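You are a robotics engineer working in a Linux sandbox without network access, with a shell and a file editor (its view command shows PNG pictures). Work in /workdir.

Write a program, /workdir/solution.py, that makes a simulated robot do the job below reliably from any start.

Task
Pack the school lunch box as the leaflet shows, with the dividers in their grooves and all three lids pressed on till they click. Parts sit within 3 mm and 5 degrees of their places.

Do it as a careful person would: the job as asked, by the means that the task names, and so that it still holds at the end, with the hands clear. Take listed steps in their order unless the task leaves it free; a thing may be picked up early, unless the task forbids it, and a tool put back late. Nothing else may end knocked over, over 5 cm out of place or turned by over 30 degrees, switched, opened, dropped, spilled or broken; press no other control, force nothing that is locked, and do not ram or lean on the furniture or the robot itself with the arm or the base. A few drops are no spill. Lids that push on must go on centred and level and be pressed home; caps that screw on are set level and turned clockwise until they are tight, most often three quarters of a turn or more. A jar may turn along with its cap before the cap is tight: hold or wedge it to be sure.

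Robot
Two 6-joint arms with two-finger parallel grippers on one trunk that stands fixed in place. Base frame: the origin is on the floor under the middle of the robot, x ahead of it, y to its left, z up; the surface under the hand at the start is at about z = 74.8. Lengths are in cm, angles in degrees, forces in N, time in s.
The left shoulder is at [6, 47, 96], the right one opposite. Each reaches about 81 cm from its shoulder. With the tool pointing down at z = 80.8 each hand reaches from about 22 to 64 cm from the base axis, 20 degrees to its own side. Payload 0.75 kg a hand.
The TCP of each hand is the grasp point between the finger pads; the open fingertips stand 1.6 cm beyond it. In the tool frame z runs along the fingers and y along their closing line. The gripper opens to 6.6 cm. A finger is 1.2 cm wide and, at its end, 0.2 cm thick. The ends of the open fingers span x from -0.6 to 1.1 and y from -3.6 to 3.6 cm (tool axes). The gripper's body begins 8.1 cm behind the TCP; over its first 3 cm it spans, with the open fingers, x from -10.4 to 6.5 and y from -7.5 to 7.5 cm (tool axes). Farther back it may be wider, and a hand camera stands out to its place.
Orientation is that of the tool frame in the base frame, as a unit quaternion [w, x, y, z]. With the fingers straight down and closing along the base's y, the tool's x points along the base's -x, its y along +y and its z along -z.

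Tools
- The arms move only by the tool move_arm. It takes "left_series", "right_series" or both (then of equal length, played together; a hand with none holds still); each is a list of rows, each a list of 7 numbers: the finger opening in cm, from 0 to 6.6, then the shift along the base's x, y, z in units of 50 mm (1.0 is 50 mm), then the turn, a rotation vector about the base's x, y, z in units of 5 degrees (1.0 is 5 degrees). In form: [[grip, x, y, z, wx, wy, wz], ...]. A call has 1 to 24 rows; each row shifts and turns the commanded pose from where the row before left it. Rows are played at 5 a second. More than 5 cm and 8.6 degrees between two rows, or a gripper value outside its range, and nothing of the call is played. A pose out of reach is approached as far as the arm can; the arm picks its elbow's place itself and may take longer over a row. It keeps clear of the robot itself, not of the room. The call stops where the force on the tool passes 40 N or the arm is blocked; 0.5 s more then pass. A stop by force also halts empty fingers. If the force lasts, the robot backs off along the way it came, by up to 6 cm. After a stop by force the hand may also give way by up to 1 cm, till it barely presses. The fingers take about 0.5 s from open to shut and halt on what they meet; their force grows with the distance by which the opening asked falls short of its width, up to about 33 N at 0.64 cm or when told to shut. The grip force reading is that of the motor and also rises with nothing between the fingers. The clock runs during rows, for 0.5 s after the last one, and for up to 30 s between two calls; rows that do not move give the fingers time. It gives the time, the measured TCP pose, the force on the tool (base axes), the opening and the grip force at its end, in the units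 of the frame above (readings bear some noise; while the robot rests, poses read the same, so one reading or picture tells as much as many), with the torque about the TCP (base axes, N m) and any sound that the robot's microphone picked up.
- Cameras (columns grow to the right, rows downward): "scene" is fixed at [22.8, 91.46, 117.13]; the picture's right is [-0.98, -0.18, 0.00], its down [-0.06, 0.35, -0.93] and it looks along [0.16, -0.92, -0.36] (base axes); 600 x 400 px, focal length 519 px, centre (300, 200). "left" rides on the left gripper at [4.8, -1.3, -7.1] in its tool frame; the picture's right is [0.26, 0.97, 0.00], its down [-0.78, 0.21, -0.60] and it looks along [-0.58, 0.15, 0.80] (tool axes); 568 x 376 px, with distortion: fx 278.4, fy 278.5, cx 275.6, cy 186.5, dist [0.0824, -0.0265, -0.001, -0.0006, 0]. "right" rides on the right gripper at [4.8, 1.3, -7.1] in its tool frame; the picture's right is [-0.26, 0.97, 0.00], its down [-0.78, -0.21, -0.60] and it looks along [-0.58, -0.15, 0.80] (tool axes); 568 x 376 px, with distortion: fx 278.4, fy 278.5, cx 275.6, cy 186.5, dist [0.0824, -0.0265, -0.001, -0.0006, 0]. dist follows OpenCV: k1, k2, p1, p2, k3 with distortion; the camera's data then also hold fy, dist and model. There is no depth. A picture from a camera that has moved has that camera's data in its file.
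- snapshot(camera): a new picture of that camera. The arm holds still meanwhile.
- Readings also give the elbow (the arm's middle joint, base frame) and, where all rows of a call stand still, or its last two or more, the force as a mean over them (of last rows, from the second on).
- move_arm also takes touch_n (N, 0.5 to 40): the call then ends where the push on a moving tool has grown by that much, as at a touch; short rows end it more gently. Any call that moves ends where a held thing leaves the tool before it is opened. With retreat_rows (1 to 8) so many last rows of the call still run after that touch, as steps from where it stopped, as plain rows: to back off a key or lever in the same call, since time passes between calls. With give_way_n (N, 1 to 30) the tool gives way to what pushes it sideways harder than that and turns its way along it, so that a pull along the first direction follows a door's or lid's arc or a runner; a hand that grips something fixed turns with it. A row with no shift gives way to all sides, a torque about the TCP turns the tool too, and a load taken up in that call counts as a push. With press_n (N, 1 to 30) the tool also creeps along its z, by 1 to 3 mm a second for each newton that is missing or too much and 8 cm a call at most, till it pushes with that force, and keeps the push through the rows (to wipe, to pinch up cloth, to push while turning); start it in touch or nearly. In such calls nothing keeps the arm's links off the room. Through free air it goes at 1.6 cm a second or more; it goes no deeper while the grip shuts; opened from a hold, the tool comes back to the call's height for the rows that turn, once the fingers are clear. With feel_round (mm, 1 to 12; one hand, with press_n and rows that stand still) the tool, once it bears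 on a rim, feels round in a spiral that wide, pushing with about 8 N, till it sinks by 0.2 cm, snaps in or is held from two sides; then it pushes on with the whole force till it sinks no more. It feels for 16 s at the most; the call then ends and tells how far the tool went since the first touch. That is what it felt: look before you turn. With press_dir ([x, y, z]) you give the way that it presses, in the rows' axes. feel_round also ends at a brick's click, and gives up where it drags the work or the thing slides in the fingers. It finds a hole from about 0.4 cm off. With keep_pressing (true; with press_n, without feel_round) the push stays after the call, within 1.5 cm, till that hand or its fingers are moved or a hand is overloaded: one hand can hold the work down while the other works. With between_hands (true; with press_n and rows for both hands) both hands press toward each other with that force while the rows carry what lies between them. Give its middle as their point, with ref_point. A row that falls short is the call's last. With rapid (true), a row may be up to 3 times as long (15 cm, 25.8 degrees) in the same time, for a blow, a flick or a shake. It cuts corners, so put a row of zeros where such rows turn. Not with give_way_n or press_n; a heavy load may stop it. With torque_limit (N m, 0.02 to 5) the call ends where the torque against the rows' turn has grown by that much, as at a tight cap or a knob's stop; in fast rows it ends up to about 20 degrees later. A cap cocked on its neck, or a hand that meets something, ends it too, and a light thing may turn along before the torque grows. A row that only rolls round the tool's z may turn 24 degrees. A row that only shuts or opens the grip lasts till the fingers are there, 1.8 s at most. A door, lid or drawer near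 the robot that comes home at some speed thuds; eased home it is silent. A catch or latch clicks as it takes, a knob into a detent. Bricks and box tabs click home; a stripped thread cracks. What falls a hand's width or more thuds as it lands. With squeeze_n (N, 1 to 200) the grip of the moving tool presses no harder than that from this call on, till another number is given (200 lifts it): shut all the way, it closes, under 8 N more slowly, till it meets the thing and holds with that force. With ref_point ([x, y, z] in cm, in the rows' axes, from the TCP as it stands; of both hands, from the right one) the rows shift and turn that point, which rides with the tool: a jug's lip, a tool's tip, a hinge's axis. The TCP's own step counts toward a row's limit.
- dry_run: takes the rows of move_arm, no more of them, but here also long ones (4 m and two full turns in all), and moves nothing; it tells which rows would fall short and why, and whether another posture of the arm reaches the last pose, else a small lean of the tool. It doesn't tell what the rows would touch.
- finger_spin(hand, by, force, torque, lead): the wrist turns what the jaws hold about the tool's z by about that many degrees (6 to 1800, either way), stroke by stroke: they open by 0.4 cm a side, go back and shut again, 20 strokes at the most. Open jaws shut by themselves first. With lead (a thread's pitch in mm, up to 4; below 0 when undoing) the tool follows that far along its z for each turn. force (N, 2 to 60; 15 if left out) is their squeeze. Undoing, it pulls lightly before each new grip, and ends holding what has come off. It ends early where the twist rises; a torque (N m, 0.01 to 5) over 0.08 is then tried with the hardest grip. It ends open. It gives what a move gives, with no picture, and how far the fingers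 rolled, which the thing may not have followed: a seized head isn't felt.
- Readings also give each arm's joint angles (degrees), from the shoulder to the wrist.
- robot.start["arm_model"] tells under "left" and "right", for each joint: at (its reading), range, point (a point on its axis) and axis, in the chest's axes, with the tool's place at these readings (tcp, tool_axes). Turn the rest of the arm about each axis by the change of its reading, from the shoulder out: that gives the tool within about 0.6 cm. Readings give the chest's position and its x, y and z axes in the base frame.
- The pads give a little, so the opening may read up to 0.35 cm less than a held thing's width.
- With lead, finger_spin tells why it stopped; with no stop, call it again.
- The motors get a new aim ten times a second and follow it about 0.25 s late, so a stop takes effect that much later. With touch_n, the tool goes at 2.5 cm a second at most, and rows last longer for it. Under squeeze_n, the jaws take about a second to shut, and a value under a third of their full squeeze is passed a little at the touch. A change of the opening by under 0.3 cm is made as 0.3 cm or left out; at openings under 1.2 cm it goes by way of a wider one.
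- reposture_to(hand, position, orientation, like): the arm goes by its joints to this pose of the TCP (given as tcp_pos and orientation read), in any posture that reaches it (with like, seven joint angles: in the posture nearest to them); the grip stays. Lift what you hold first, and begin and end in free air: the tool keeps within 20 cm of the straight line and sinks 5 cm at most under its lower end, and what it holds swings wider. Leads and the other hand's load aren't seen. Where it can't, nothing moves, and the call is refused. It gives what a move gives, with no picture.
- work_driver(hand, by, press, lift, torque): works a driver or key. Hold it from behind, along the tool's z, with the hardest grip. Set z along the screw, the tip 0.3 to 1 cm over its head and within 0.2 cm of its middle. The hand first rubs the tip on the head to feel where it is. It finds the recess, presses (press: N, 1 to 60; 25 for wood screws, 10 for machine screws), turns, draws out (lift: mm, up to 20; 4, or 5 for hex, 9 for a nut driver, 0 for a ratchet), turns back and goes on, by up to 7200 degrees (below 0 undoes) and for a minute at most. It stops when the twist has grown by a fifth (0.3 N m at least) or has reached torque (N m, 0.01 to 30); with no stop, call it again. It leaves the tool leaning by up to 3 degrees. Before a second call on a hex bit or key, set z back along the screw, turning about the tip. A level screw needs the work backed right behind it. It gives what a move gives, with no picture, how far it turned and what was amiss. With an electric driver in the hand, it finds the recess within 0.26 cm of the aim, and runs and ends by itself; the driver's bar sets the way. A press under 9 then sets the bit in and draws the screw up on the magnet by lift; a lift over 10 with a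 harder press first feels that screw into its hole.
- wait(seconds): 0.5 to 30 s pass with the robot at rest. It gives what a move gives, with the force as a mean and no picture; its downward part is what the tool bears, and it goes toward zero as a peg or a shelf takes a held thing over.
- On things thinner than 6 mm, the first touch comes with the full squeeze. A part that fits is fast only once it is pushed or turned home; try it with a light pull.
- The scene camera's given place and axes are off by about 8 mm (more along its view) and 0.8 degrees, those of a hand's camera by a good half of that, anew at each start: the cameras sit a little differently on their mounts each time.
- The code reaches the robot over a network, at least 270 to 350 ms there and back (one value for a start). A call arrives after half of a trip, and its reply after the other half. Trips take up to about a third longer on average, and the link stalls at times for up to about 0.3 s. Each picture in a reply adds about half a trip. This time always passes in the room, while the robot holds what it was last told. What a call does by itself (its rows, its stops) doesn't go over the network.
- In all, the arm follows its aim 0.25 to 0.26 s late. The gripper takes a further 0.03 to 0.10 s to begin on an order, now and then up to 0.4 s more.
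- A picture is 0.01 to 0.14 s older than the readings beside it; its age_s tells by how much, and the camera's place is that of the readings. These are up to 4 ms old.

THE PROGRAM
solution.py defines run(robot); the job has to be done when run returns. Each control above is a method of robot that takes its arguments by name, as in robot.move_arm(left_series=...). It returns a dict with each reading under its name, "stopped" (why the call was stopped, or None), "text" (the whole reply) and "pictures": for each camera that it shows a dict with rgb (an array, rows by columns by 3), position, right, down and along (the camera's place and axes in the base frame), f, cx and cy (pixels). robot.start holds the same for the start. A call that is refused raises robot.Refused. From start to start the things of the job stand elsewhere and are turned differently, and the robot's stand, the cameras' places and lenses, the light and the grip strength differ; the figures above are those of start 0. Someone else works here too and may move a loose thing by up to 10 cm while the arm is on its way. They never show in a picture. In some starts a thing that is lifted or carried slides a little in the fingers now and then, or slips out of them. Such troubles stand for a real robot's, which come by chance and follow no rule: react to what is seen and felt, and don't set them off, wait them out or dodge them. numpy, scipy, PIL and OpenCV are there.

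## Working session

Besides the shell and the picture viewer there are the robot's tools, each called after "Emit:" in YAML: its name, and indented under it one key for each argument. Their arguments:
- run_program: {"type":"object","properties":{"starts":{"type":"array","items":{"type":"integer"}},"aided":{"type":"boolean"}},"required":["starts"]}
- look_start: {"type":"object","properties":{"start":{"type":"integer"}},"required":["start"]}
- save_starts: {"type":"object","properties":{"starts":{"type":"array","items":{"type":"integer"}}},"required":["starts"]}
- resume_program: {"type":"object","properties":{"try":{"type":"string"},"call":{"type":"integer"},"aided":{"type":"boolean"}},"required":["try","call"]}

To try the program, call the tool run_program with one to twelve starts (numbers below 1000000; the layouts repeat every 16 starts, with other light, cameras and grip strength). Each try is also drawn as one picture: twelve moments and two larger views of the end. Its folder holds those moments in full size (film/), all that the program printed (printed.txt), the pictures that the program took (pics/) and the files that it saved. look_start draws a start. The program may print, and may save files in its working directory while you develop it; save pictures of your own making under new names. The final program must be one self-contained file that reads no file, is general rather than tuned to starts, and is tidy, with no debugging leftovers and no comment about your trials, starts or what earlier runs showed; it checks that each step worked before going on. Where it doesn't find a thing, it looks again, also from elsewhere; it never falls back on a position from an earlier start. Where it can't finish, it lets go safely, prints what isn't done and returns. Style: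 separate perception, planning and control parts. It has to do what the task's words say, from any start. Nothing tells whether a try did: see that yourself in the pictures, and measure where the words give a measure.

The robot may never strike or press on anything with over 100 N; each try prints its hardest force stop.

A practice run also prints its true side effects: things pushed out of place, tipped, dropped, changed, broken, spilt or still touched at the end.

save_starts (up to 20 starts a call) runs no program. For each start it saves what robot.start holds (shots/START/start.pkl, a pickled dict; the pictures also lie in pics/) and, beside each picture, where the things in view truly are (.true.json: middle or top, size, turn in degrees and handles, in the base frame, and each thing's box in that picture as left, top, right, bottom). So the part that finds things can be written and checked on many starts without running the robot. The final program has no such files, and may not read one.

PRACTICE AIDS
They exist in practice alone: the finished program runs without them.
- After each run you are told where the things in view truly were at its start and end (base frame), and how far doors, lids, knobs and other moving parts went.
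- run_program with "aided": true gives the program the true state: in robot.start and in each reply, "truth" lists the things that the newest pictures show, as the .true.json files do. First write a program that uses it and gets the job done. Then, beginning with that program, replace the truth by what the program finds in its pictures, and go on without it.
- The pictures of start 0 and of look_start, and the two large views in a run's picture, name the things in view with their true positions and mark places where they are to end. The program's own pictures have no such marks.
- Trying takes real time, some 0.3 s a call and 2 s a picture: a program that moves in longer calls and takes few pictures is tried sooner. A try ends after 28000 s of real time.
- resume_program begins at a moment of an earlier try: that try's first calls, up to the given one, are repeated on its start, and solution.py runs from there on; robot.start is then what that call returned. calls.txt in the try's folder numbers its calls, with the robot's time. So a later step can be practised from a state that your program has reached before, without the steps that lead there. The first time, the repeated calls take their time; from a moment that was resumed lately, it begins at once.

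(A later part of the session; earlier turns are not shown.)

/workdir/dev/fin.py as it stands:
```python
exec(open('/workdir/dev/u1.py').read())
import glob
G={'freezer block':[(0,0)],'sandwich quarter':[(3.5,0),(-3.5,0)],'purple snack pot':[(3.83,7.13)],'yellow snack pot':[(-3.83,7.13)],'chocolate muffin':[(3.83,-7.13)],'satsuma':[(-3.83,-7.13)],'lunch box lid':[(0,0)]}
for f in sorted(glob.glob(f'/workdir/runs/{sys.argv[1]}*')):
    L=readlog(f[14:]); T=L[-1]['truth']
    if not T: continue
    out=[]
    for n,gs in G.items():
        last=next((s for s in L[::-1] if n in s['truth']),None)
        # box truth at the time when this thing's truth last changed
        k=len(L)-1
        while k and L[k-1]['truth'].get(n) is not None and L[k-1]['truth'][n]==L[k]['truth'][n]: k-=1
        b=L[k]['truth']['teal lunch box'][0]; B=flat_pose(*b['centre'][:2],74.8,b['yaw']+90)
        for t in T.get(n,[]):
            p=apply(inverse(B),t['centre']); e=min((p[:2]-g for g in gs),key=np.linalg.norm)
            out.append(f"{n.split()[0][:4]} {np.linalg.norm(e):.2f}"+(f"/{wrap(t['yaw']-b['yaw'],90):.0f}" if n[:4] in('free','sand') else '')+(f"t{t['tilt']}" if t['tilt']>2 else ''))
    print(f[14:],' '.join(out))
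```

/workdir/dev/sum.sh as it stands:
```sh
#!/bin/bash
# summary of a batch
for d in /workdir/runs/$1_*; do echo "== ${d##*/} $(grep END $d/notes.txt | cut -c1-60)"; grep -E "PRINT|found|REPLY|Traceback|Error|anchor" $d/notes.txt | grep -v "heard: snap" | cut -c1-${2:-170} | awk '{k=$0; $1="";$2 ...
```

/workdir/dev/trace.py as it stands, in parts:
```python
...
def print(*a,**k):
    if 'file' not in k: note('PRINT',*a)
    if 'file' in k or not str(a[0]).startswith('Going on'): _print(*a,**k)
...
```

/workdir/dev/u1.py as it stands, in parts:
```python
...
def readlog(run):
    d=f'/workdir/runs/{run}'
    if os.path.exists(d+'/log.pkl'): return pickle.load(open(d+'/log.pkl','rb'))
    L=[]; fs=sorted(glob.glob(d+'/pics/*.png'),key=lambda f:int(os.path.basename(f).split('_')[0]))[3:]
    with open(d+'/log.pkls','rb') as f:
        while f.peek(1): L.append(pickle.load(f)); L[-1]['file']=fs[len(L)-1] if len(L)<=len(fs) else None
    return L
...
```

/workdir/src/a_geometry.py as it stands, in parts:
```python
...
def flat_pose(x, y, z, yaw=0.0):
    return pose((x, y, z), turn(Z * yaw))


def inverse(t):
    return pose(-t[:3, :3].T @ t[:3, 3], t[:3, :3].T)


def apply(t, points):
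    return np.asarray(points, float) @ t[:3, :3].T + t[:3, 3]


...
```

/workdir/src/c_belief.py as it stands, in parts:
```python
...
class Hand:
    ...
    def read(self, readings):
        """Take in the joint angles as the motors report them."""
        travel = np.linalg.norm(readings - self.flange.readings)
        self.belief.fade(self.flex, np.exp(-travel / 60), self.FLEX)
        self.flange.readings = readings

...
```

Emit:
run_program:
  starts: [60,67,72,74,75,76,77,83,88,95]
  aided: true

```text
start 60: the program ran to its end; ended at 2285 s after 1046 calls; force stops 0; side effects: none; picture: runs/019_start60/film.png
truly, at the start (base frame, cm): teal lunch box middle [56.2, 8.8, 77.1], turned -90.0 degrees; long divider middle [44.7, 43.8, 78.0], turned 0.0 degrees; short divider middle [44.4, 29.6, 78.0], turned 0.0 degrees; long divider middle [49.0, 43.8, 78.0], turned 0.0 degrees; short divider middle [48.7, 29.6, 78.0], turned 0.0 degrees; freezer block middle [67.5, -15.4, 76.8], turned 0.0 degrees; sandwich quarter middle [43.1, -1.9, 76.2], turned -20.0 degrees; sandwich quarter middle [43.7, -36.3, 77.1], turned 61.0 degrees; purple snack pot middle [59.0, -11.4, 78.5], turned -90.0 degrees; yellow snack pot middle [59.0, -21.2, 78.5], turned -90.0 degrees; satsuma middle [51.6, -16.9, 78.0], turned -90.0 degrees; chocolate muffin middle [42.9, -21.3, 78.3], turned 106.0 degrees; purple pot lid middle [67.5, -31.0, 76.6], turned -90.0 degrees; yellow pot lid middle [59.0, -31.0, 76.6], turned -90.0 degrees; lunch box lid middle [61.4, 38.8, 78.5], turned -90.0 degrees; white draining board middle [56.2, 38.8, 76.0], turned -90.0 degrees
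truly, at the end (base frame, cm): teal lunch box middle [48.2, 14.0, 77.1], turned -90.0 degrees; long divider middle [48.2, 10.1, 77.2], turned -90.0 degrees; short divider middle [48.2, 21.1, 77.2], turned 0.0 degrees; long divider middle [48.2, 17.8, 77.2], turned 90.0 degrees; short divider middle [48.1, 6.8, 77.2], turned 0.0 degrees; freezer block middle [48.2, 14.0, 76.0], turned -90.0 degrees; sandwich quarter middle [44.8, 13.9, 78.2], turned 90.0 degrees; sandwich quarter middle [51.7, 14.0, 78.2], turned -90.0 degrees; purple snack pot middle [52.1, 21.1, 77.7], turned -79.0 degrees; yellow snack pot middle [44.5, 21.0, 77.7], turned -89.0 degrees; satsuma middle [44.4, 6.9, 77.2], turned -106.0 degrees; chocolate muffin middle [52.0, 6.8, 77.5], turned 135.0 degrees; purple pot lid middle [52.1, 21.1, 80.2], turned -61.0 degrees; yellow pot lid middle [44.5, 21.0, 80.2], turned -14.0 degrees; lunch box lid middle [48.2, 14.0, 81.1], turned -90.0 degrees; white draining board middle [56.3, 38.8, 76.0], turned -90.0 degrees
The lunch box is packed and closed.

start 67: the program ran to its end; ended at 1752 s after 754 calls; force stops 0; side effects: none; picture: runs/019_start67/film.png
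truly, at the start (base frame, cm): teal lunch box middle [46.2, 3.8, 77.1], turned -90.0 degrees; long divider middle [34.1, 39.1, 78.0], turned -2.0 degrees; short divider middle [33.5, 24.9, 78.0], turned -2.0 degrees; long divider middle [38.4, 39.0, 78.0], turned -2.0 degrees; short divider middle [37.8, 24.8, 78.0], turned -2.0 degrees; freezer block middle [57.5, -20.4, 76.8], turned 0.0 degrees; sandwich quarter middle [35.2, -15.7, 77.4], turned -90.0 degrees; sandwich quarter middle [31.4, -41.3, 76.9], turned -99.0 degrees; purple snack pot middle [31.1, 2.3, 77.3], turned -95.0 degrees; yellow snack pot middle [49.0, -26.2, 78.5], turned -90.0 degrees; satsuma middle [41.6, -21.9, 78.0], turned -90.0 degrees; chocolate muffin middle [33.5, -23.6, 78.3], turned -140.0 degrees; purple pot lid middle [57.5, -36.0, 76.6], turned -90.0 degrees; yellow pot lid middle [49.0, -36.0, 76.6], turned -90.0 degrees; lunch box lid middle [50.7, 33.7, 78.5], turned -92.0 degrees; grey snack board middle [46.2, -26.2, 75.4], turned -90.0 degrees
truly, at the end (base frame, cm): teal lunch box middle [37.3, 0.0, 77.1], turned -89.0 degrees; long divider middle [37.4, -3.9, 77.2], turned -89.0 degrees; short divider middle [37.1, 7.1, 77.2], turned 2.0 degrees; long divider middle [37.3, 3.8, 77.2], turned 91.0 degrees; short divider middle [37.5, -7.2, 77.2], turned 1.0 degrees; freezer block middle [37.2, -0.1, 76.0], turned -89.0 degrees; sandwich quarter middle [40.8, 0.0, 78.2], turned 91.0 degrees; sandwich quarter middle [33.7, 0.0, 78.2], turned -89.0 degrees; purple snack pot middle [41.0, 7.3, 77.7], turned -124.0 degrees; yellow snack pot middle [33.3, 6.9, 77.7], turned -78.0 degrees; satsuma middle [33.7, -7.3, 77.2], turned -74.0 degrees; chocolate muffin middle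 [41.2, -7.2, 77.5], turned -122.0 degrees; purple pot lid middle [41.0, 7.3, 80.2], turned 1.0 degrees; yellow pot lid middle [33.3, 6.9, 80.2], turned -72.0 degrees; lunch box lid middle [37.3, 0.0, 81.1], turned -89.0 degrees; white draining board middle [45.4, 33.8, 76.0], turned -91.0 degrees
The lunch box is packed and closed.

start 72: the program ran to its end; ended at 2294 s after 983 calls; force stops 0; side effects: none; picture: runs/019_start72/film.png
truly, at the start (base frame, cm): teal lunch box middle [46.2, 3.8, 77.1], turned -90.0 degrees; long divider middle [34.7, 38.8, 78.0], turned 0.0 degrees; short divider middle [34.4, 24.6, 78.0], turned 0.0 degrees; long divider middle [39.0, 38.8, 78.0], turned 0.0 degrees; short divider middle [38.7, 24.6, 78.0], turned 0.0 degrees; freezer block middle [57.5, -20.4, 76.8], turned 0.0 degrees; sandwich quarter middle [35.2, -15.7, 77.4], turned -90.0 degrees; sandwich quarter middle [30.2, -40.2, 77.0], turned 4.0 degrees; purple snack pot middle [30.4, -1.8, 77.3], turned 75.0 degrees; yellow snack pot middle [49.0, -26.2, 78.5], turned -90.0 degrees; satsuma middle [41.6, -21.9, 78.0], turned -90.0 degrees; chocolate muffin middle [41.6, -30.5, 78.3], turned -90.0 degrees; purple pot lid middle [57.5, -36.0, 76.6], turned -90.0 degrees; yellow pot lid middle [32.5, -25.0, 76.6], turned 17.0 degrees; lunch box lid middle [51.4, 33.8, 78.5], turned -90.0 degrees; grey snack board middle [46.2, -26.2, 75.4], turned -90.0 degrees
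truly, at the end (base frame, cm): teal lunch box middle [35.5, -3.5, 77.1], turned -89.0 degrees; long divider middle [35.5, -7.3, 77.2], turned -89.0 degrees; short divider middle [35.3, 3.7, 77.2], turned 1.0 degrees; long divider middle [35.4, 0.4, 77.2], turned 91.0 degrees; short divider middle [35.6, -10.6, 77.2], turned 1.0 degrees; freezer block middle [35.6, -3.5, 76.0], turned -87.0 degrees; sandwich quarter middle [32.9, -4.2, 78.2], turned -87.0 degrees; sandwich quarter middle [39.2, -3.3, 78.2], turned 93.0 degrees; purple snack pot middle [39.0, 3.3, 77.7], turned 51.0 degrees; yellow snack pot middle [32.7, 2.8, 77.7], turned -68.0 degrees; satsuma middle [31.4, -11.4, 77.4], turned -62.0 degrees; chocolate muffin middle [38.9, -10.7, 77.5], turned -51.0 degrees; purple pot lid middle [39.0, 3.3, 80.2], turned -4.0 degrees; yellow pot lid middle [32.7, 2.8, 80.2], turned -3.0 degrees; lunch box lid middle [35.5, -3.5, 81.1], turned -89.0 degrees; white draining board middle [46.4, 33.8, 76.0], turned -90.0 degrees
The lunch box is packed and closed.

start 74: the program ran to its end; ended at 1880 s after 813 calls; force stops 0; side effects: none; picture: runs/019_start74/film.png
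truly, at the start (base frame, cm): teal lunch box middle [51.2, -6.2, 77.1], turned -90.0 degrees; long divider middle [39.7, 28.8, 78.0], turned 0.0 degrees; short divider middle [39.4, 14.6, 78.0], turned 0.0 degrees; long divider middle [44.0, 28.8, 78.0], turned 0.0 degrees; short divider middle [43.7, 14.6, 78.0], turned 0.0 degrees; freezer block middle [62.5, -30.4, 76.8], turned 0.0 degrees; sandwich quarter middle [37.8, -17.0, 76.2], turned -172.0 degrees; sandwich quarter middle [37.4, -51.1, 77.0], turned 90.0 degrees; purple snack pot middle [38.0, -25.0, 78.5], turned 78.0 degrees; yellow snack pot middle [54.0, -36.2, 78.5], turned -90.0 degrees; satsuma middle [46.6, -31.9, 78.0], turned -90.0 degrees; chocolate muffin middle [46.6, -40.5, 78.3], turned -90.0 degrees; purple pot lid middle [38.2, -35.6, 76.6], turned 169.0 degrees; yellow pot lid middle [54.0, -46.0, 76.6], turned -90.0 degrees; lunch box lid middle [56.4, 23.8, 78.5], turned -90.0 degrees; grey snack board middle [51.2, -36.2, 75.4], turned -90.0 degrees
truly, at the end (base frame, cm): teal lunch box middle [42.2, -2.2, 77.1], turned -89.0 degrees; long divider middle [42.3, -6.0, 77.2], turned -89.0 degrees; short divider middle [42.1, 4.9, 77.2], turned 0.0 degrees; long divider middle [42.1, 1.6, 77.2], turned 91.0 degrees; short divider middle [42.2, -9.4, 77.2], turned 0.0 degrees; freezer block middle [42.0, -2.3, 76.0], turned -90.0 degrees; sandwich quarter middle [45.6, -2.2, 78.2], turned 90.0 degrees; sandwich quarter middle [38.8, -2.2, 78.2], turned 91.0 degrees; purple snack pot middle [45.9, 4.8, 77.7], turned 153.0 degrees; yellow snack pot middle [38.3, 4.8, 77.7], turned -14.0 degrees; satsuma middle [38.5, -9.4, 77.2], turned -57.0 degrees; chocolate muffin middle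 [46.1, -9.3, 77.5], turned -60.0 degrees; purple pot lid middle [45.9, 4.8, 80.2], turned -83.0 degrees; yellow pot lid middle [38.3, 4.8, 80.2], turned 1.0 degrees; lunch box lid middle [42.2, -2.2, 81.1], turned -89.0 degrees; grey snack board middle [51.2, -36.2, 75.4], turned -90.0 degrees
The lunch box is packed and closed.

start 75: the program ran to its end; ended at 1074 s after 375 calls; force stops 0; side effects: none; picture: runs/019_start75/film.png
truly, at the start (base frame, cm): teal lunch box middle [51.2, -1.2, 77.1], turned -90.0 degrees; long divider middle [39.7, 33.8, 78.0], turned 0.0 degrees; short divider middle [39.4, 19.6, 78.0], turned 0.0 degrees; long divider middle [44.0, 33.8, 78.0], turned 0.0 degrees; short divider middle [43.7, 19.6, 78.0], turned 0.0 degrees; freezer block middle [61.8, -25.4, 76.8], turned -3.0 degrees; sandwich quarter middle [38.0, -19.3, 77.4], turned -38.0 degrees; sandwich quarter middle [37.0, -45.0, 77.0], turned 177.0 degrees; purple snack pot middle [53.5, -21.0, 78.5], turned -93.0 degrees; yellow snack pot middle [53.1, -30.8, 78.5], turned -93.0 degrees; satsuma middle [35.5, -9.3, 76.8], turned -63.0 degrees; chocolate muffin middle [35.9, -30.5, 78.3], turned -130.0 degrees; purple pot lid middle [61.1, -40.9, 76.6], turned -93.0 degrees; yellow pot lid middle [52.7, -40.6, 76.6], turned -93.0 degrees; lunch box lid middle [56.4, 28.8, 78.5], turned -90.0 degrees; grey snack board middle [50.3, -30.7, 75.4], turned -93.0 degrees
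truly, at the end (base frame, cm): teal lunch box middle [42.0, -1.9, 77.1], turned -90.0 degrees; long divider middle [34.8, 33.1, 75.8], turned -180.0 degrees; short divider middle [39.4, 19.6, 78.0], turned 0.0 degrees; long divider middle [42.0, 1.9, 77.2], turned 90.0 degrees; short divider middle [43.7, 19.6, 78.0], turned 0.0 degrees; freezer block middle [61.8, -25.4, 76.8], turned -3.0 degrees; sandwich quarter middle [38.0, -19.3, 77.4], turned -38.0 degrees; sandwich quarter middle [37.0, -45.0, 77.0], turned 177.0 degrees; purple snack pot middle [53.5, -21.0, 78.5], turned -93.0 degrees; yellow snack pot middle [53.1, -30.8, 78.5], turned -93.0 degrees; satsuma middle [45.0, -24.3, 78.0], turned -77.0 degrees; chocolate muffin middle [35.9, -30.5, 78.3], turned -130.0 degrees; purple pot lid middle [61.1, -40.9, 76.6], turned -93.0 degrees; yellow pot lid middle [52.7, -40.6, 76.6], turned -93.0 degrees; lunch box lid middle [56.4, 28.8, 78.5], turned -90.0 degrees; grey snack board middle [50.3, -30.7, 75.4], turned -93.0 degrees
Giving up: the long divider isn't to be seen.
Not done: long divider, short divider, short divider, freezer block, sandwich, sandwich, purple pot, yellow pot, purple pot lid, yellow pot lid, muffin, satsuma, box lid.

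start 76: the program ran to its end; ended at 2095 s after 985 calls; force stops 0; side effects: none; picture: runs/019_start76/film.png
truly, at the start (base frame, cm): teal lunch box middle [56.2, 8.8, 77.1], turned -90.0 degrees; long divider middle [44.7, 43.8, 78.0], turned 0.0 degrees; short divider middle [44.4, 29.6, 78.0], turned 0.0 degrees; long divider middle [49.0, 43.8, 78.0], turned 0.0 degrees; short divider middle [48.7, 29.6, 78.0], turned 0.0 degrees; freezer block middle [67.5, -15.4, 76.8], turned 0.0 degrees; sandwich quarter middle [43.1, -1.9, 76.2], turned -20.0 degrees; sandwich quarter middle [43.7, -36.3, 77.1], turned 61.0 degrees; purple snack pot middle [59.0, -11.4, 78.5], turned -90.0 degrees; yellow snack pot middle [59.0, -21.2, 78.5], turned -90.0 degrees; satsuma middle [51.6, -16.9, 78.0], turned -90.0 degrees; chocolate muffin middle [42.9, -21.3, 78.3], turned 106.0 degrees; purple pot lid middle [67.5, -31.0, 76.6], turned -90.0 degrees; yellow pot lid middle [59.0, -31.0, 76.6], turned -90.0 degrees; lunch box lid middle [61.4, 38.8, 78.5], turned -90.0 degrees; grey snack board middle [56.2, -21.2, 75.4], turned -90.0 degrees
truly, at the end (base frame, cm): teal lunch box middle [47.3, 13.4, 77.1], turned -91.0 degrees; long divider middle [47.2, 9.6, 77.2], turned -91.0 degrees; short divider middle [47.4, 20.6, 77.2], turned -1.0 degrees; long divider middle [47.4, 17.2, 77.2], turned 89.0 degrees; short divider middle [47.2, 6.3, 77.2], turned -2.0 degrees; freezer block middle [47.3, 13.5, 76.0], turned -91.0 degrees; sandwich quarter middle [43.8, 13.5, 78.2], turned -91.0 degrees; sandwich quarter middle [50.9, 13.5, 78.2], turned 89.0 degrees; purple snack pot middle [51.3, 20.5, 77.7], turned -30.0 degrees;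 yellow snack pot middle [43.5, 20.6, 77.7], turned -74.0 degrees; satsuma middle [43.2, 6.6, 77.2], turned -61.0 degrees; chocolate muffin middle [51.1, 6.2, 77.5], turned -164.0 degrees; purple pot lid middle [51.3, 20.5, 80.2], turned -45.0 degrees; yellow pot lid middle [43.5, 20.6, 80.2], turned -1.0 degrees; lunch box lid middle [47.3, 13.4, 81.1], turned -91.0 degrees; white draining board middle [56.2, 38.8, 76.0], turned -90.0 degrees
The lunch box is packed and closed.

start 77: the program ran to its end; ended at 1890 s after 835 calls; force stops 0; side effects: none; picture: runs/019_start77/film.png
truly, at the start (base frame, cm): teal lunch box middle [46.2, 8.8, 77.1], turned -90.0 degrees; long divider middle [34.7, 43.8, 78.0], turned 0.0 degrees; short divider middle [34.4, 29.6, 78.0], turned 0.0 degrees; long divider middle [39.0, 43.8, 78.0], turned 0.0 degrees; short divider middle [38.7, 29.6, 78.0], turned 0.0 degrees; freezer block middle [57.5, -15.4, 76.8], turned 0.0 degrees; sandwich quarter middle [33.7, -22.5, 77.4], turned -139.0 degrees; sandwich quarter middle [35.2, -31.7, 77.4], turned -90.0 degrees; purple snack pot middle [29.4, -13.7, 77.8], turned -14.0 degrees; yellow snack pot middle [49.0, -21.2, 78.5], turned -90.0 degrees; satsuma middle [32.2, -0.3, 76.8], turned 165.0 degrees; chocolate muffin middle [41.6, -25.5, 78.3], turned -90.0 degrees; purple pot lid middle [57.5, -31.0, 76.6], turned -90.0 degrees; yellow pot lid middle [49.0, -31.0, 76.6], turned -90.0 degrees; lunch box lid middle [51.4, 38.8, 78.5], turned -90.0 degrees; grey snack board middle [46.2, -21.2, 75.4], turned -90.0 degrees
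truly, at the end (base frame, cm): teal lunch box middle [37.2, 4.9, 77.1], turned -89.0 degrees; long divider middle [37.2, 8.7, 77.2], turned 91.0 degrees; short divider middle [37.1, 12.0, 77.2], turned 1.0 degrees; long divider middle [37.2, 1.0, 77.2], turned -89.0 degrees; short divider middle [37.3, -2.2, 77.2], turned 1.0 degrees; freezer block middle [37.3, 4.9, 76.0], turned -88.0 degrees; sandwich quarter middle [40.6, 5.1, 78.2], turned -91.0 degrees; sandwich quarter middle [33.7, 4.9, 78.2], turned 91.0 degrees; purple snack pot middle [40.9, 12.1, 77.7], turned -12.0 degrees; satsuma middle [33.5, -2.3, 77.2], turned 151.0 degrees; chocolate muffin middle [41.1, -2.0, 77.5], turned -73.0 degrees; purple pot lid middle [40.9, 12.1, 80.2], turned -15.0 degrees; yellow pot lid middle [33.2, 12.1, 80.3], turned 46.0 degrees; lunch box lid middle [37.2, 4.9, 81.1], turned -89.0 degrees; white draining board middle [46.1, 38.8, 76.0], turned -90.0 degrees; grey snack board middle [46.2, -21.2, 75.4], turned -90.0 degrees
The lunch box is packed and closed.

start 83: the program ran to its end; ended at 2349 s after 957 calls; force stops 0; side effects: none; picture: runs/019_start83/film.png
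truly, at the start (base frame, cm): teal lunch box middle [46.2, 3.8, 77.1], turned -90.0 degrees; long divider middle [34.1, 39.1, 78.0], turned -2.0 degrees; short divider middle [33.5, 24.9, 78.0], turned -2.0 degrees; long divider middle [38.4, 39.0, 78.0], turned -2.0 degrees; short divider middle [37.8, 24.8, 78.0], turned -2.0 degrees; freezer block middle [57.5, -20.4, 76.8], turned 0.0 degrees; sandwich quarter middle [35.2, -15.7, 77.4], turned -90.0 degrees; sandwich quarter middle [31.4, -41.3, 76.9], turned -99.0 degrees; purple snack pot middle [31.1, 2.3, 77.3], turned -95.0 degrees; yellow snack pot middle [49.0, -26.2, 78.5], turned -90.0 degrees; satsuma middle [41.6, -21.9, 78.0], turned -90.0 degrees; chocolate muffin middle [33.5, -23.6, 78.3], turned -140.0 degrees; purple pot lid middle [57.5, -36.0, 76.6], turned -90.0 degrees; yellow pot lid middle [49.0, -36.0, 76.6], turned -90.0 degrees; lunch box lid middle [50.7, 33.7, 78.5], turned -92.0 degrees; grey snack board middle [46.2, -26.2, 75.4], turned -90.0 degrees
truly, at the end (base frame, cm): teal lunch box middle [37.3, 1.2, 77.1], turned -88.0 degrees; long divider middle [37.4, -2.7, 77.2], turned -88.0 degrees; short divider middle [37.1, 8.3, 77.2], turned 2.0 degrees; long divider middle [37.2, 5.0, 77.2], turned 92.0 degrees; short divider middle [37.5, -6.0, 77.2], turned 2.0 degrees; freezer block middle [37.3, 1.2, 76.0], turned -89.0 degrees; sandwich quarter middle [40.8, 1.2, 78.2], turned -88.0 degrees; sandwich quarter middle [33.9, 1.0, 78.2], turned -88.0 degrees; purple snack pot middle [40.9, 8.4, 77.7], turned -125.0 degrees; satsuma middle [33.7, -6.1, 77.2], turned -74.0 degrees; chocolate muffin middle [41.2, -5.9, 77.5], turned -136.0 degrees; purple pot lid middle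 [40.9, 8.4, 80.2], turned 1.0 degrees; yellow pot lid middle [33.2, 8.1, 80.2], turned -75.0 degrees; lunch box lid middle [37.3, 1.2, 81.1], turned -88.0 degrees; white draining board middle [45.6, 33.8, 76.0], turned -92.0 degrees; grey snack board middle [46.2, -26.2, 75.4], turned -90.0 degrees
The lunch box is packed and closed.

start 88: the program ran to its end; ended at 2029 s after 861 calls; force stops 0; side effects: none; picture: runs/019_start88/film.png
truly, at the start (base frame, cm): teal lunch box middle [46.2, 3.8, 77.1], turned -90.0 degrees; long divider middle [34.7, 38.8, 78.0], turned 0.0 degrees; short divider middle [34.4, 24.6, 78.0], turned 0.0 degrees; long divider middle [39.0, 38.8, 78.0], turned 0.0 degrees; short divider middle [38.7, 24.6, 78.0], turned 0.0 degrees; freezer block middle [57.5, -20.4, 76.8], turned 0.0 degrees; sandwich quarter middle [35.2, -15.7, 77.4], turned -90.0 degrees; sandwich quarter middle [30.2, -40.2, 77.0], turned 4.0 degrees; purple snack pot middle [30.4, -1.8, 77.3], turned 75.0 degrees; yellow snack pot middle [49.0, -26.2, 78.5], turned -90.0 degrees; satsuma middle [41.6, -21.9, 78.0], turned -90.0 degrees; chocolate muffin middle [41.6, -30.5, 78.3], turned -90.0 degrees; purple pot lid middle [57.5, -36.0, 76.6], turned -90.0 degrees; yellow pot lid middle [32.5, -25.0, 76.6], turned 17.0 degrees; lunch box lid middle [51.4, 33.8, 78.5], turned -90.0 degrees; grey snack board middle [46.2, -26.2, 75.4], turned -90.0 degrees
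truly, at the end (base frame, cm): teal lunch box middle [37.5, 0.5, 77.1], turned -89.0 degrees; long divider middle [37.5, -3.3, 77.2], turned -89.0 degrees; short divider middle [37.3, 7.7, 77.2], turned 1.0 degrees; long divider middle [37.4, 4.4, 77.2], turned 91.0 degrees; short divider middle [37.6, -6.6, 77.2], turned 1.0 degrees; freezer block middle [37.5, 0.5, 76.0], turned -89.0 degrees; sandwich quarter middle [41.0, 0.5, 78.2], turned -89.0 degrees; sandwich quarter middle [34.0, 0.5, 78.2], turned 92.0 degrees; purple snack pot middle [41.1, 7.8, 77.7], turned 105.0 degrees; satsuma middle [33.7, -6.7, 77.2], turned -76.0 degrees; chocolate muffin middle [41.5, -6.5, 77.5], turned -59.0 degrees; purple pot lid middle [41.1, 7.8, 80.2], turned 0.0 degrees; yellow pot lid middle [33.5, 7.5, 80.3], turned -12.0 degrees; lunch box lid middle [37.5, 0.5, 81.1], turned -89.0 degrees; white draining board middle [46.3, 33.8, 76.0], turned -90.0 degrees; grey snack board middle [46.2, -26.2, 75.4], turned -90.0 degrees
The lunch box is packed and closed.

start 95: the program ran to its end; ended at 2441 s after 1000 calls; force stops 0; side effects: none; picture: runs/019_start95/film.png
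truly, at the start (base frame, cm): teal lunch box middle [46.2, -6.2, 77.1], turned -90.0 degrees; long divider middle [34.7, 28.8, 78.0], turned 0.0 degrees; short divider middle [34.4, 14.6, 78.0], turned 0.0 degrees; long divider middle [39.0, 28.8, 78.0], turned 0.0 degrees; short divider middle [38.7, 14.6, 78.0], turned 0.0 degrees; freezer block middle [56.9, -30.6, 76.8], turned -1.0 degrees; sandwich quarter middle [34.6, -25.6, 77.4], turned -91.0 degrees; sandwich quarter middle [31.0, -50.7, 77.2], turned 134.0 degrees; purple snack pot middle [30.5, -2.4, 77.3], turned -99.0 degrees; yellow snack pot middle [48.3, -36.3, 78.5], turned -91.0 degrees; satsuma middle [30.2, -16.7, 76.8], turned -120.0 degrees; chocolate muffin middle [40.8, -40.5, 78.3], turned -91.0 degrees; purple pot lid middle [56.7, -46.2, 76.6], turned -91.0 degrees; yellow pot lid middle [33.9, -35.7, 76.6], turned -179.0 degrees; lunch box lid middle [51.4, 23.8, 78.5], turned -90.0 degrees; grey snack board middle [45.5, -36.2, 75.4], turned -91.0 degrees
truly, at the end (base frame, cm): teal lunch box middle [37.1, -1.8, 77.1], turned -90.0 degrees; long divider middle [37.1, -5.6, 77.2], turned -90.0 degrees; short divider middle [37.1, 5.4, 77.2], turned 1.0 degrees; long divider middle [37.1, 2.0, 77.2], turned 90.0 degrees; short divider middle [37.2, -8.9, 77.2], turned 0.0 degrees; freezer block middle [36.8, -1.8, 76.0], turned -90.0 degrees; sandwich quarter middle [40.4, -1.8, 78.2], turned -89.0 degrees; sandwich quarter middle [33.4, -1.9, 78.2], turned 90.0 degrees; purple snack pot middle [40.8, 5.5, 77.7], turned -62.0 degrees; satsuma middle [33.5, -8.9, 77.2], turned -119.0 degrees; chocolate muffin middle [40.9, -8.8, 77.5], turned -46.0 degrees; purple pot lid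 middle [40.8, 5.5, 80.2], turned 2.0 degrees; yellow pot lid middle [33.2, 5.3, 80.2], turned -58.0 degrees; lunch box lid middle [37.1, -1.8, 81.1], turned -90.0 degrees; grey snack board middle [45.5, -36.2, 75.4], turned -91.0 degrees; white draining board middle [46.3, 23.8, 76.0], turned -90.0 degrees
The lunch box is packed and closed.
```

```bash
cd /workdir; bash dev/sum.sh 019 150 12; python3 dev/fin.py 019
```

```text
== 019_start60  718  2285 END real 2505 cpu 159 pictures 328 MB 213
  24   146 found 22 []
  94   375 PRINT Going on after a mishap: the long divider missed its grooves.
 718  2285 PRINT The lunch box is packed and closed.
== 019_start67  500  1752 END real 2008 cpu 130 pictures 254 MB 189
  24   141 found 21 []
 500  1752 PRINT The lunch box is packed and closed.
== 019_start72  643  2294 END real 2590 cpu 230 pictures 340 MB 233
  35   241 found 32 []
 598  2151 PRINT Going on after a mishap: the box lid rides on the rim.
 610  2194 PRINT Going on after a mishap: the box lid rides on the rim.
 643  2294 PRINT The lunch box is packed and closed.
== 019_start74  537  1879 END real 2115 cpu 142 pictures 276 MB 190
  24   140 found 21 []
 191   715 found 110 []
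 537  1879 PRINT The lunch box is packed and closed.
== 019_start75  211  1074 END real 1266 cpu 245 pictures 164 MB 231
  25   157 found 22 []
  46   226 PRINT Going on after a mishap: the lunch box isn't where it should be.
  54   258 found 31 []
  93   386  REPLY stopped in row 7 (left hand): the held thing left the tool; the commanded pose is now the measured one
  93   386  anchor
  94   387 PRINT Going on after a mishap: the long divider slipped out of the fingers.
 125   541 found 80 [('long divider', 0)]
 153   687 found 108 [('long divider', 0)]
 181   914 found 136 [('long divider', 0)]
 209  1065 found 164 [('long divider', 0)]
 209  1065 PRINT Giving up: the long divider isn't to be seen.
 211  1074 PRINT Not done: long divider, short divider, short divider, freezer block, sandwich, sandwich, purple pot, yellow pot, purple pot lid, yell
== 019_start76  671  2095 END real 2288 cpu 137 pictures 314 MB 194
  21   117 found 19 []
 671  2095 PRINT The lunch box is packed and closed.
== 019_start77  556  1890 END real 2098 cpu 140 pictures 279 MB 195
  24   138 found 21 []
 226   809 found 123 []
 289  1018 found 158 []
 556  1890 PRINT The lunch box is packed and closed.
== 019_start83  625  2349 END real 2607 cpu 259 pictures 332 MB 258
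  43   311 found 39 [('sandwich', 0)]
 176   774 found 104 []
 197   856 PRINT Going on after a mishap: the freezer block can't be lined up with its place.
 281  1191 found 180 []
 327  1354 PRINT Going on after a mishap: the left hand doesn't get to its aim.
 625  2349 PRINT The lunch box is packed and closed.
== 019_start88  576  2029 END real 2243 cpu 167 pictures 285 MB 201
  27   170 found 24 []
  35   209 found 29 []
  94   402 found 54 []
 576  2029 PRINT The lunch box is packed and closed.
== 019_start95  645  2441 END real 2711 cpu 313 pictures 355 MB 253
  43   304 found 39 [('sandwich', 0)]
  62   364 PRINT Going on after a mishap: the purple pot isn't where it should be.
  66   381 found 47 []
 288  1190 found 178 [('sandwich', 0)]
 302  1286 found 191 []
 384  1574 found 233 []
 645  2441 PRINT The lunch box is packed and closed.
019_start60 free 0.00/0 sand 0.14/0 sand 0.00/0 purp 0.08 yell 0.18 choc 0.08 sats 0.04 lunc 0.00
019_start67 free 0.14/0 sand 0.06/0 sand 0.12/0 purp 0.10 yell 0.17 choc 0.15 sats 0.15 lunc 0.00
019_start72 free 0.10/2 sand 1.10/2 sand 0.24/2 purp 0.45 yell 1.38 choc 0.57 sats 0.81t12 lunc 0.00
019_start74 free 0.22/-1 sand 0.12/-1 sand 0.12/0 purp 0.20 yell 0.08 choc 0.07 sats 0.01 lunc 0.00
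019_start75 free 26.42/-3 sand 20.54/-38 sand 45.09/-3t17 purp 26.97 yell 37.17 choc 29.28 sats 16.14 lunc 30.45
019_start76 free 0.10/0 sand 0.04/0 sand 0.19/0 purp 0.06 yell 0.10 choc 0.10 sats 0.30 lunc 0.00
019_start77 free 0.10/1 sand 0.17/-2 sand 0.06/0 purp 0.01 yell 0.06 choc 0.17 sats 0.01 lunc 0.00
019_start83 free 0.00/-1 sand 0.12/0 sand 0.13/0 purp 0.06 yell 0.09 choc 0.21 sats 0.05 lunc 0.00
019_start88 free 0.00/0 sand 0.06/0 sand 0.06/1 purp 0.15 yell 0.08 choc 0.08 sats 0.10 lunc 0.00
019_start95 free 0.30/0 sand 0.20/1 sand 0.22/0 purp 0.21 yell 0.08 choc 0.13 sats 0.23 lunc 0.00
```

```bash
cd /workdir; awk '$1>=570' runs/019_start72/notes.txt | sed 's/  */ /g' | cut -c1-200 | head -90
```

```text
 572 2054 INSPECT muffin true [ 3.78 -7.07 2.7 ] foot 0.4 y-59 t0 est [ 3.84 -7.15 2.64] y59.9 t0.3
 572 2054 DONE muffin true [ 3.78 -7.07 2.7 ] foot 0.4 y-59 t0 est [ 3.84 -7.15 2.64] y59.9 t0.3
 576 2072 INSPECT satsuma true [-3.73 -7.14 2.4 ] foot 0.4 y-76 t0 est [-3.79 -7.16 2.4 ] y45.0 t0.1
 576 2072 DONE satsuma true [-3.73 -7.14 2.4 ] foot 0.4 y-76 t0 est [-3.79 -7.16 2.4 ] y45.0 t0.1
 576 2072 take box lid <left c1.8 at[-0.06 0. ] y0 l25 t180,180>
 579 2082 go left err [ 0.33 -0.1 0.12] [-1.7, -0.6, -0.3]
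 584 2094 grip left 0 -> 1.57 21.8
 585 2097 go left err [-0.27 0. -0.59] [2.9, -0.4, -4.7]
 585 2097 #307 l box lid True 101/121 v0.05 true [14.6 34.25 5.1 ] foot 2.5 y-90 t0 est [14.44 34.47 4.91] y-91.3 t0.8
 585 2097 set_down left goal[0. 0. 3.9] 1.3
 586 2100 go left err [-0.19 0.14 -0.43] [8.2, 0.6, -3.4]
 589 2113 #308 l box lid True 86/109 v0.07 true [ 0. -0. 10.3] foot 7.7 y-89 t1 est [-0.14 0.12 10.26] y-90.2 t0.4
 589 2113 #309 r box lid True 149/176 v0.87 true [ 0. -0. 10.3] foot 7.7 y-89 t1 est [-0.12 0.04 10.23] y-90.0 t0.7
 590 2118 #310 l box lid True 85/109 v0.06 true [ 0.2 -0.1 7.8] foot 5.2 y-89 t1 est [0.09 0. 7.74] y-90.0 t0.2
 590 2118 #311 r box lid True 161/192 v0.97 true [ 0.2 -0.1 7.8] foot 5.2 y-89 t1 est [ 0.02 -0.01 7.76] y-90.0 t0.2
 590 2118 servo [ 0. 0.02 0.06 -0.02 0.19 0.03]
 591 2122 go left err [ 0.19 -0.22 0.59] [1.9, -2.6, 1.8]
 594 2128 seat left goal[0. 0. 3.9] right
 594 2128 #312 l box lid True 87/109 v0.18 true [1.9 0.8 7.1] foot 4.6 y-89 t0 est [ 0.21 -0.09 6.74] y-90.0 t0.5
 594 2128 #313 r box lid True 159/186 v0.95 true [1.9 0.8 7.1] foot 4.6 y-89 t0 est [1.56 1.01 7.05] y-87.5 t0.5
 596 2140 #314 l box lid True 90/115 v0.19 true [1.1 0.7 7.1] foot 4.4 y-90 t1 est [ 0.64 -0.07 7.06] y-89.0 t0.6
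 596 2140 #315 r box lid True 158/172 v0.85 true [1.1 0.7 7.1] foot 4.4 y-90 t1 est [1.01 0.68 7.12] y-90.8 t0.3
 598 2151 !! seat Trouble('the box lid rides on the rim')
 598 2151 !! set_down Trouble('the box lid rides on the rim')
 598 2151 PRINT Going on after a mishap: the box lid rides on the rim.
 598 2151 set_down left goal[0. 0. 3.9] 1.3
 599 2154 go left err [-0.03 0.2 -0.67] [4.4, -6.7, -4.9]
 601 2158 #316 l box lid True 85/109 v0.15 true [ 0.4 0.9 10.7] foot 7.9 y-90 t1 est [-0.09 0.02 10.62] y-90.2 t0.1
 601 2158 #317 r box lid True 156/158 v0.87 true [ 0.4 0.9 10.7] foot 7.9 y-90 t1 est [ 0.29 0.92 10.65] y-90.7 t0.1
 602 2163 #318 l box lid True 88/105 v0.17 true [0.1 0. 7.6] foot 4.8 y-89 t1 est [ 0.06 -0.01 7.51] y-89.9 t0.2
 602 2163 #319 r box lid None 82/150 v0.85 
 602 2163 servo [ 0. 0.05 -0.18 -0.09 0.19 0.13]
 603 2167 go left err [ 0.25 -0.25 0.62] [-0.4, -0.3, 0.2]
 604 2169 go left err [ 0.25 -0.3 0.62] [5.2, -5.6, 2.0]
 605 2172 go left err [ 0.29 -0.33 0.61] [9.4, -12.9, 3.6]
 606 2174 go left err [ 0.28 -0.32 0.61] [8.7, -10.3, 4.2]
 606 2174 seat left goal[0. 0. 3.9] right
 606 2174 #320 l box lid True 87/113 v0.18 true [ 0.4 -0.4 7.1] foot 4.6 y-90 t0 est [ 0.37 -0.39 7.08] y-89.8 t0.9
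 606 2174 #321 r box lid True 88/157 v0.90 true [ 0.4 -0.4 7.1] foot 4.6 y-90 t0 est [ 0.32 -0.4 7.14] y-89.9 t0.8
 608 2184 #322 l box lid True 88/103 v0.17 true [ 0.4 -0.2 7.1] foot 4.6 y-89 t0 est [ 0.33 -0.28 7.08] y-89.8 t1.0
 608 2184 #323 r box lid True 90/159 v0.91 true [ 0.4 -0.2 7.1] foot 4.6 y-89 t0 est [ 0.33 -0.29 7.14] y-89.9 t0.9
 610 2194 !! seat Trouble('the box lid rides on the rim')
 610 2194 !! set_down Trouble('the box lid rides on the rim')
 610 2194 PRINT Going on after a mishap: the box lid rides on the rim.
 610 2194 set_down left goal[0. 0. 3.9] 1.3
 612 2198 #324 l box lid True 79/97 v0.16 true [ 0.2 0. 10.6] foot 8.0 y-90 t1 est [ 0.14 0.01 10.6 ] y-90.0 t0.1
 612 2198 #325 r box lid True 160/162 v0.89 true [ 0.2 0. 10.6] foot 8.0 y-90 t1 est [ 0.16 -0. 10.61] y-90.1 t0.1
 613 2202 #326 l box lid True 90/113 v0.19 true [ 0.3 -0.1 7.8] foot 5.2 y-89 t0 est [ 0.28 -0.11 7.8 ] y-89.7 t0.2
 613 2202 #327 r box lid True 139/148 v0.84 true [ 0.3 -0.1 7.8] foot 5.2 y-89 t0 est [ 0.27 -0.11 7.85] y-89.8 t0.2
 614 2206 #328 l box lid True 91/115 v0.20 true [ 0.2 -0.1 7.7] foot 5.0 y-89 t0 est [ 0.2 -0.12 7.69] y-90.0 t0.4
 614 2206 #329 r box lid True 98/156 v0.89 true [ 0.2 -0.1 7.7] foot 5.0 y-89 t0 est [ 0.2 -0.12 7.72] y-90.0 t0.5
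 615 2209 #330 l box lid True 88/113 v0.17 true [0.1 0. 7.7] foot 5.0 y-89 t1 est [ 0.04 -0.01 7.74] y-90.0 t0.1
 615 2209 #331 r box lid True 86/149 v0.84 true [0.1 0. 7.7] foot 5.0 y-89 t1 est [ 0.03 -0.01 7.77] y-90.1 t0.0
 615 2209 servo [ 0.01 0.03 0.07 -0.04 0.02 -0.07]
 618 2218 seat left goal[0. 0. 3.9] right
 618 2218 #332 l box lid True 91/103 v0.17 true [0. 0. 6.6] foot 3.8 y-89 t1 est [ 0.08 -0.16 6.66] y-89.9 t0.1
 618 2218 #333 r box lid True 128/160 v0.91 true [0. 0. 6.6] foot 3.8 y-89 t1 est [-0.03 -0.12 6.66] y-90.2 t0.1
 618 2218 LETGO box lid fall 0.00 true [0. 0. 6.6] foot 3.8 y-89 t1 est [-0.02 -0.13 6.67] y-90.3 t0.1
 625 2243 INSPECT box lid true [0. 0. 6.4] foot 3.9 y-89 t0 est [ 0.01 -0.12 6.41] y-90.0 t0.4
 625 2243 press box lid [10,15,20,26]
 626 2245 grip right 0 -> 0.0 16.4
 630 2256 go right err [0.07 0.29 0.36] [1.7, 2.4, -0.1]
 632 2260 push 10 [35.98 -2.95 85.68]
 634 2263 push 15 [35.89 -3.08 85.73]
 635 2266 REPLY heard: snap
 636 2267 push 20 [35.74 -3.21 85.54]
 642 2290 INSPECT box lid true [0. 0. 6.3] foot 3.8 y-89 t0 est [-0.02 -0.14 6.35] y-90.0 t0.4
 642 2290 DONE box lid true [0. 0. 6.3] foot 3.8 y-89 t0 est [-0.02 -0.14 6.35] y-90.0 t0.4
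 643 2294 PRINT The lunch box is packed and closed.
 643 2294 END real 2590 cpu 230 pictures 340 MB 233
```

```bash
cd /workdir; cat dev/m1.py; python3 dev/m1.py 019_start72 589 598; python3 - <<'E'
exec(open('/workdir/dev/u1.py').read())
L=readlog('019_start72')
for i in (306,311,312,314,316,320,324,332,339):
    T=L[i]['truth']; b=T['teal lunch box'][0]; B=flat_pose(*b['centre'][:2],74.8,b['yaw']+90)
    print(i,b['centre'],b['yaw'],b['tilt'],[apply(inverse(B),t['centre']) for n in ('sandwich quarter','yellow snack pot','purple snack pot','satsuma') for t in T[n]])
E
for f in runs/01[4-9]_*/notes.txt; do awk '/ seat /{s=1;n=0} s&&/#.* box lid/{n++} s&&(/LETGO/||/!! seat/){printf "%d ", n/2; s=0}' $f; echo -n "| "; done
```

```text
exec(open('/workdir/dev/u1.py').read())
M=pickle.load(open(f'/workdir/runs/{sys.argv[1]}/moves.pkl','rb'))
np.set_printoptions(precision=2,suppress=True,linewidth=200)
for m in M:
    if int(sys.argv[2])<=m['call']<=int(sys.argv[3]):
        T=tool_at(m['side'],m['target']);E=tool_at(m['side'],m['end'])
        print(m['call'],m['side'][0],'F' if m['free'] else '-',T[:3,3].round(1),'err',(E-T)[:3,3],'s%.1f'%stretch(m['side'],T),'d',m['target']-m['start'],'miss',m['end']-m['target'], m['stopped'] or '')
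589 l F [37.8 -0.6 85.7] err [0.01 0.08 0.04] s51.1 d [ 0.01  1.7   2.26 -1.1  -4.37  1.94] miss [ 0.01  0.01 -0.2   0.34  0.46 -0.31] 
590 l - [37.8 -0.6 84.5] err [ 0.18 -0.22  0.59] s50.9 d [ 0.03  0.97  1.   -0.82 -1.98  1.1 ] miss [-0.   -0.28 -0.59  0.14  0.26 -0.42] 
591 l - [37.8 -0.6 84.5] err [0.17 0.03 0.2 ] s50.9 d [ 0.    0.28  0.58 -0.14 -0.25  0.42] miss [ 0.08 -0.18 -0.07  0.24 -0.04 -0.42] 
592 l - [37.8 -0.6 84.5] err [ 0.15 -0.05  0.21] s50.9 d [-0.09  0.18  0.07 -0.24  0.04  0.41] miss [ 0.08  0.02 -0.47  0.15  0.37 -0.11] 
593 l - [37.8 -0.6 84.5] err [ 0.14 -0.07  0.21] s50.9 d [-0.08 -0.02  0.47 -0.15 -0.36  0.11] miss [ 0.06  0.03 -0.48  0.14  0.35 -0.11] 
594 l - [36.4 -1.7 83.9] err [ 0.62 -0.05  0.75] s50.9 d [-1.95  0.52  0.56 -0.06 -1.06  1.03] miss [ 0.46 -0.45 -0.48 -0.   -0.08 -0.44] 
596 l - [36.1 -2.5 83.8] err [ 0.6  -0.08  0.78] s51.0 d [-1.54  0.65  0.41  0.92 -1.43 -2.57] miss [ 0.43 -0.47 -0.49 -0.02 -0.07 -0.37] 
598 l F [36.6 -2.6 88.2] err [-0.03  0.2  -0.66] s51.7 d [ 0.   -2.92 -2.09  1.49  4.76 -2.15] miss [ 0.05  0.34  0.62  0.02 -0.54 -0.05] 
306 [37.5, -0.7, 77.1] -89.0 0 [array([-3.5 ,  0.06,  3.4 ]), array([3.5 , 0.04, 3.4 ]), array([-3.68,  7.17,  2.9 ]), array([3.83, 7.13, 2.9 ]), array([-3.73, -7.14,  2.4 ])]
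311 [37.5, -0.7, 77.1] -89.0 0 [array([-3.5 ,  0.06,  3.4 ]), array([3.5 , 0.04, 3.4 ]), array([-3.68,  7.17,  2.9 ]), array([3.83, 7.13, 2.9 ]), array([-3.73, -7.14,  2.4 ])]
312 [35.9, -1.5, 77.1] -90.0 0 [array([-2.6, -0.8,  3.4]), array([3.7, 0.1, 3.4]), array([-2.7,  6.3,  2.9]), array([3.6, 6.7, 2.9]), array([-4.2, -7.9,  2.6])]
314 [35.8, -2.4, 77.1] -90.0 0 [array([-2.6, -0.7,  3.4]), array([3.7, 0.1, 3.4]), array([-2.7,  6.3,  2.9]), array([3.6, 6.8, 2.9]), array([-4.3, -7.8,  2.6])]
316 [35.5, -3.3, 77.1] -90.0 0 [array([-2.6, -0.7,  3.4]), array([3.7, 0.2, 3.4]), array([-2.7,  6.3,  2.9]), array([3.6, 6.8, 2.9]), array([-4.2, -7.9,  2.6])]
320 [35.5, -3.3, 77.1] -90.0 0 [array([-2.6, -0.7,  3.4]), array([3.7, 0.2, 3.4]), array([-2.7,  6.3,  2.9]), array([3.6, 6.8, 2.9]), array([-4.2, -7.9,  2.6])]
324 [35.5, -3.3, 77.1] -90.0 0 [array([-2.6, -0.7,  3.4]), array([3.7, 0.1, 3.4]), array([-2.7,  6.3,  2.9]), array([3.6, 6.8, 2.9]), array([-4.2, -7.9,  2.6])]
332 [35.6, -3.4, 77.1] -89.0 0 [array([-2.61, -0.65,  3.4 ]), array([3.7 , 0.14, 3.4 ]), array([-2.69,  6.35,  2.9 ]), array([3.62, 6.74, 2.9 ]), array([-4.24, -7.83,  2.6 ])]
339 [35.5, -3.5, 77.1] -89.0 0 [array([-2.61, -0.65,  3.4 ]), array([3.7 , 0.14, 3.4 ]), array([-2.69,  6.35,  2.9 ]), array([3.62, 6.74, 2.9 ]), array([-4.24, -7.83,  2.6 ])]
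| | | | | 2 | | 1 | | 2 | 2 | 1 | 0 2 | | | | 1 | | 1 | 1 | 1 | 1 | 1 1 | | 0 1 | | 1 | | 0 1 | | 1 | | | | | | | | | | | 1 | 1 | 0 0 1 | 1 | | 1 | 2 | 2 | 1 | 1 1 | 
```

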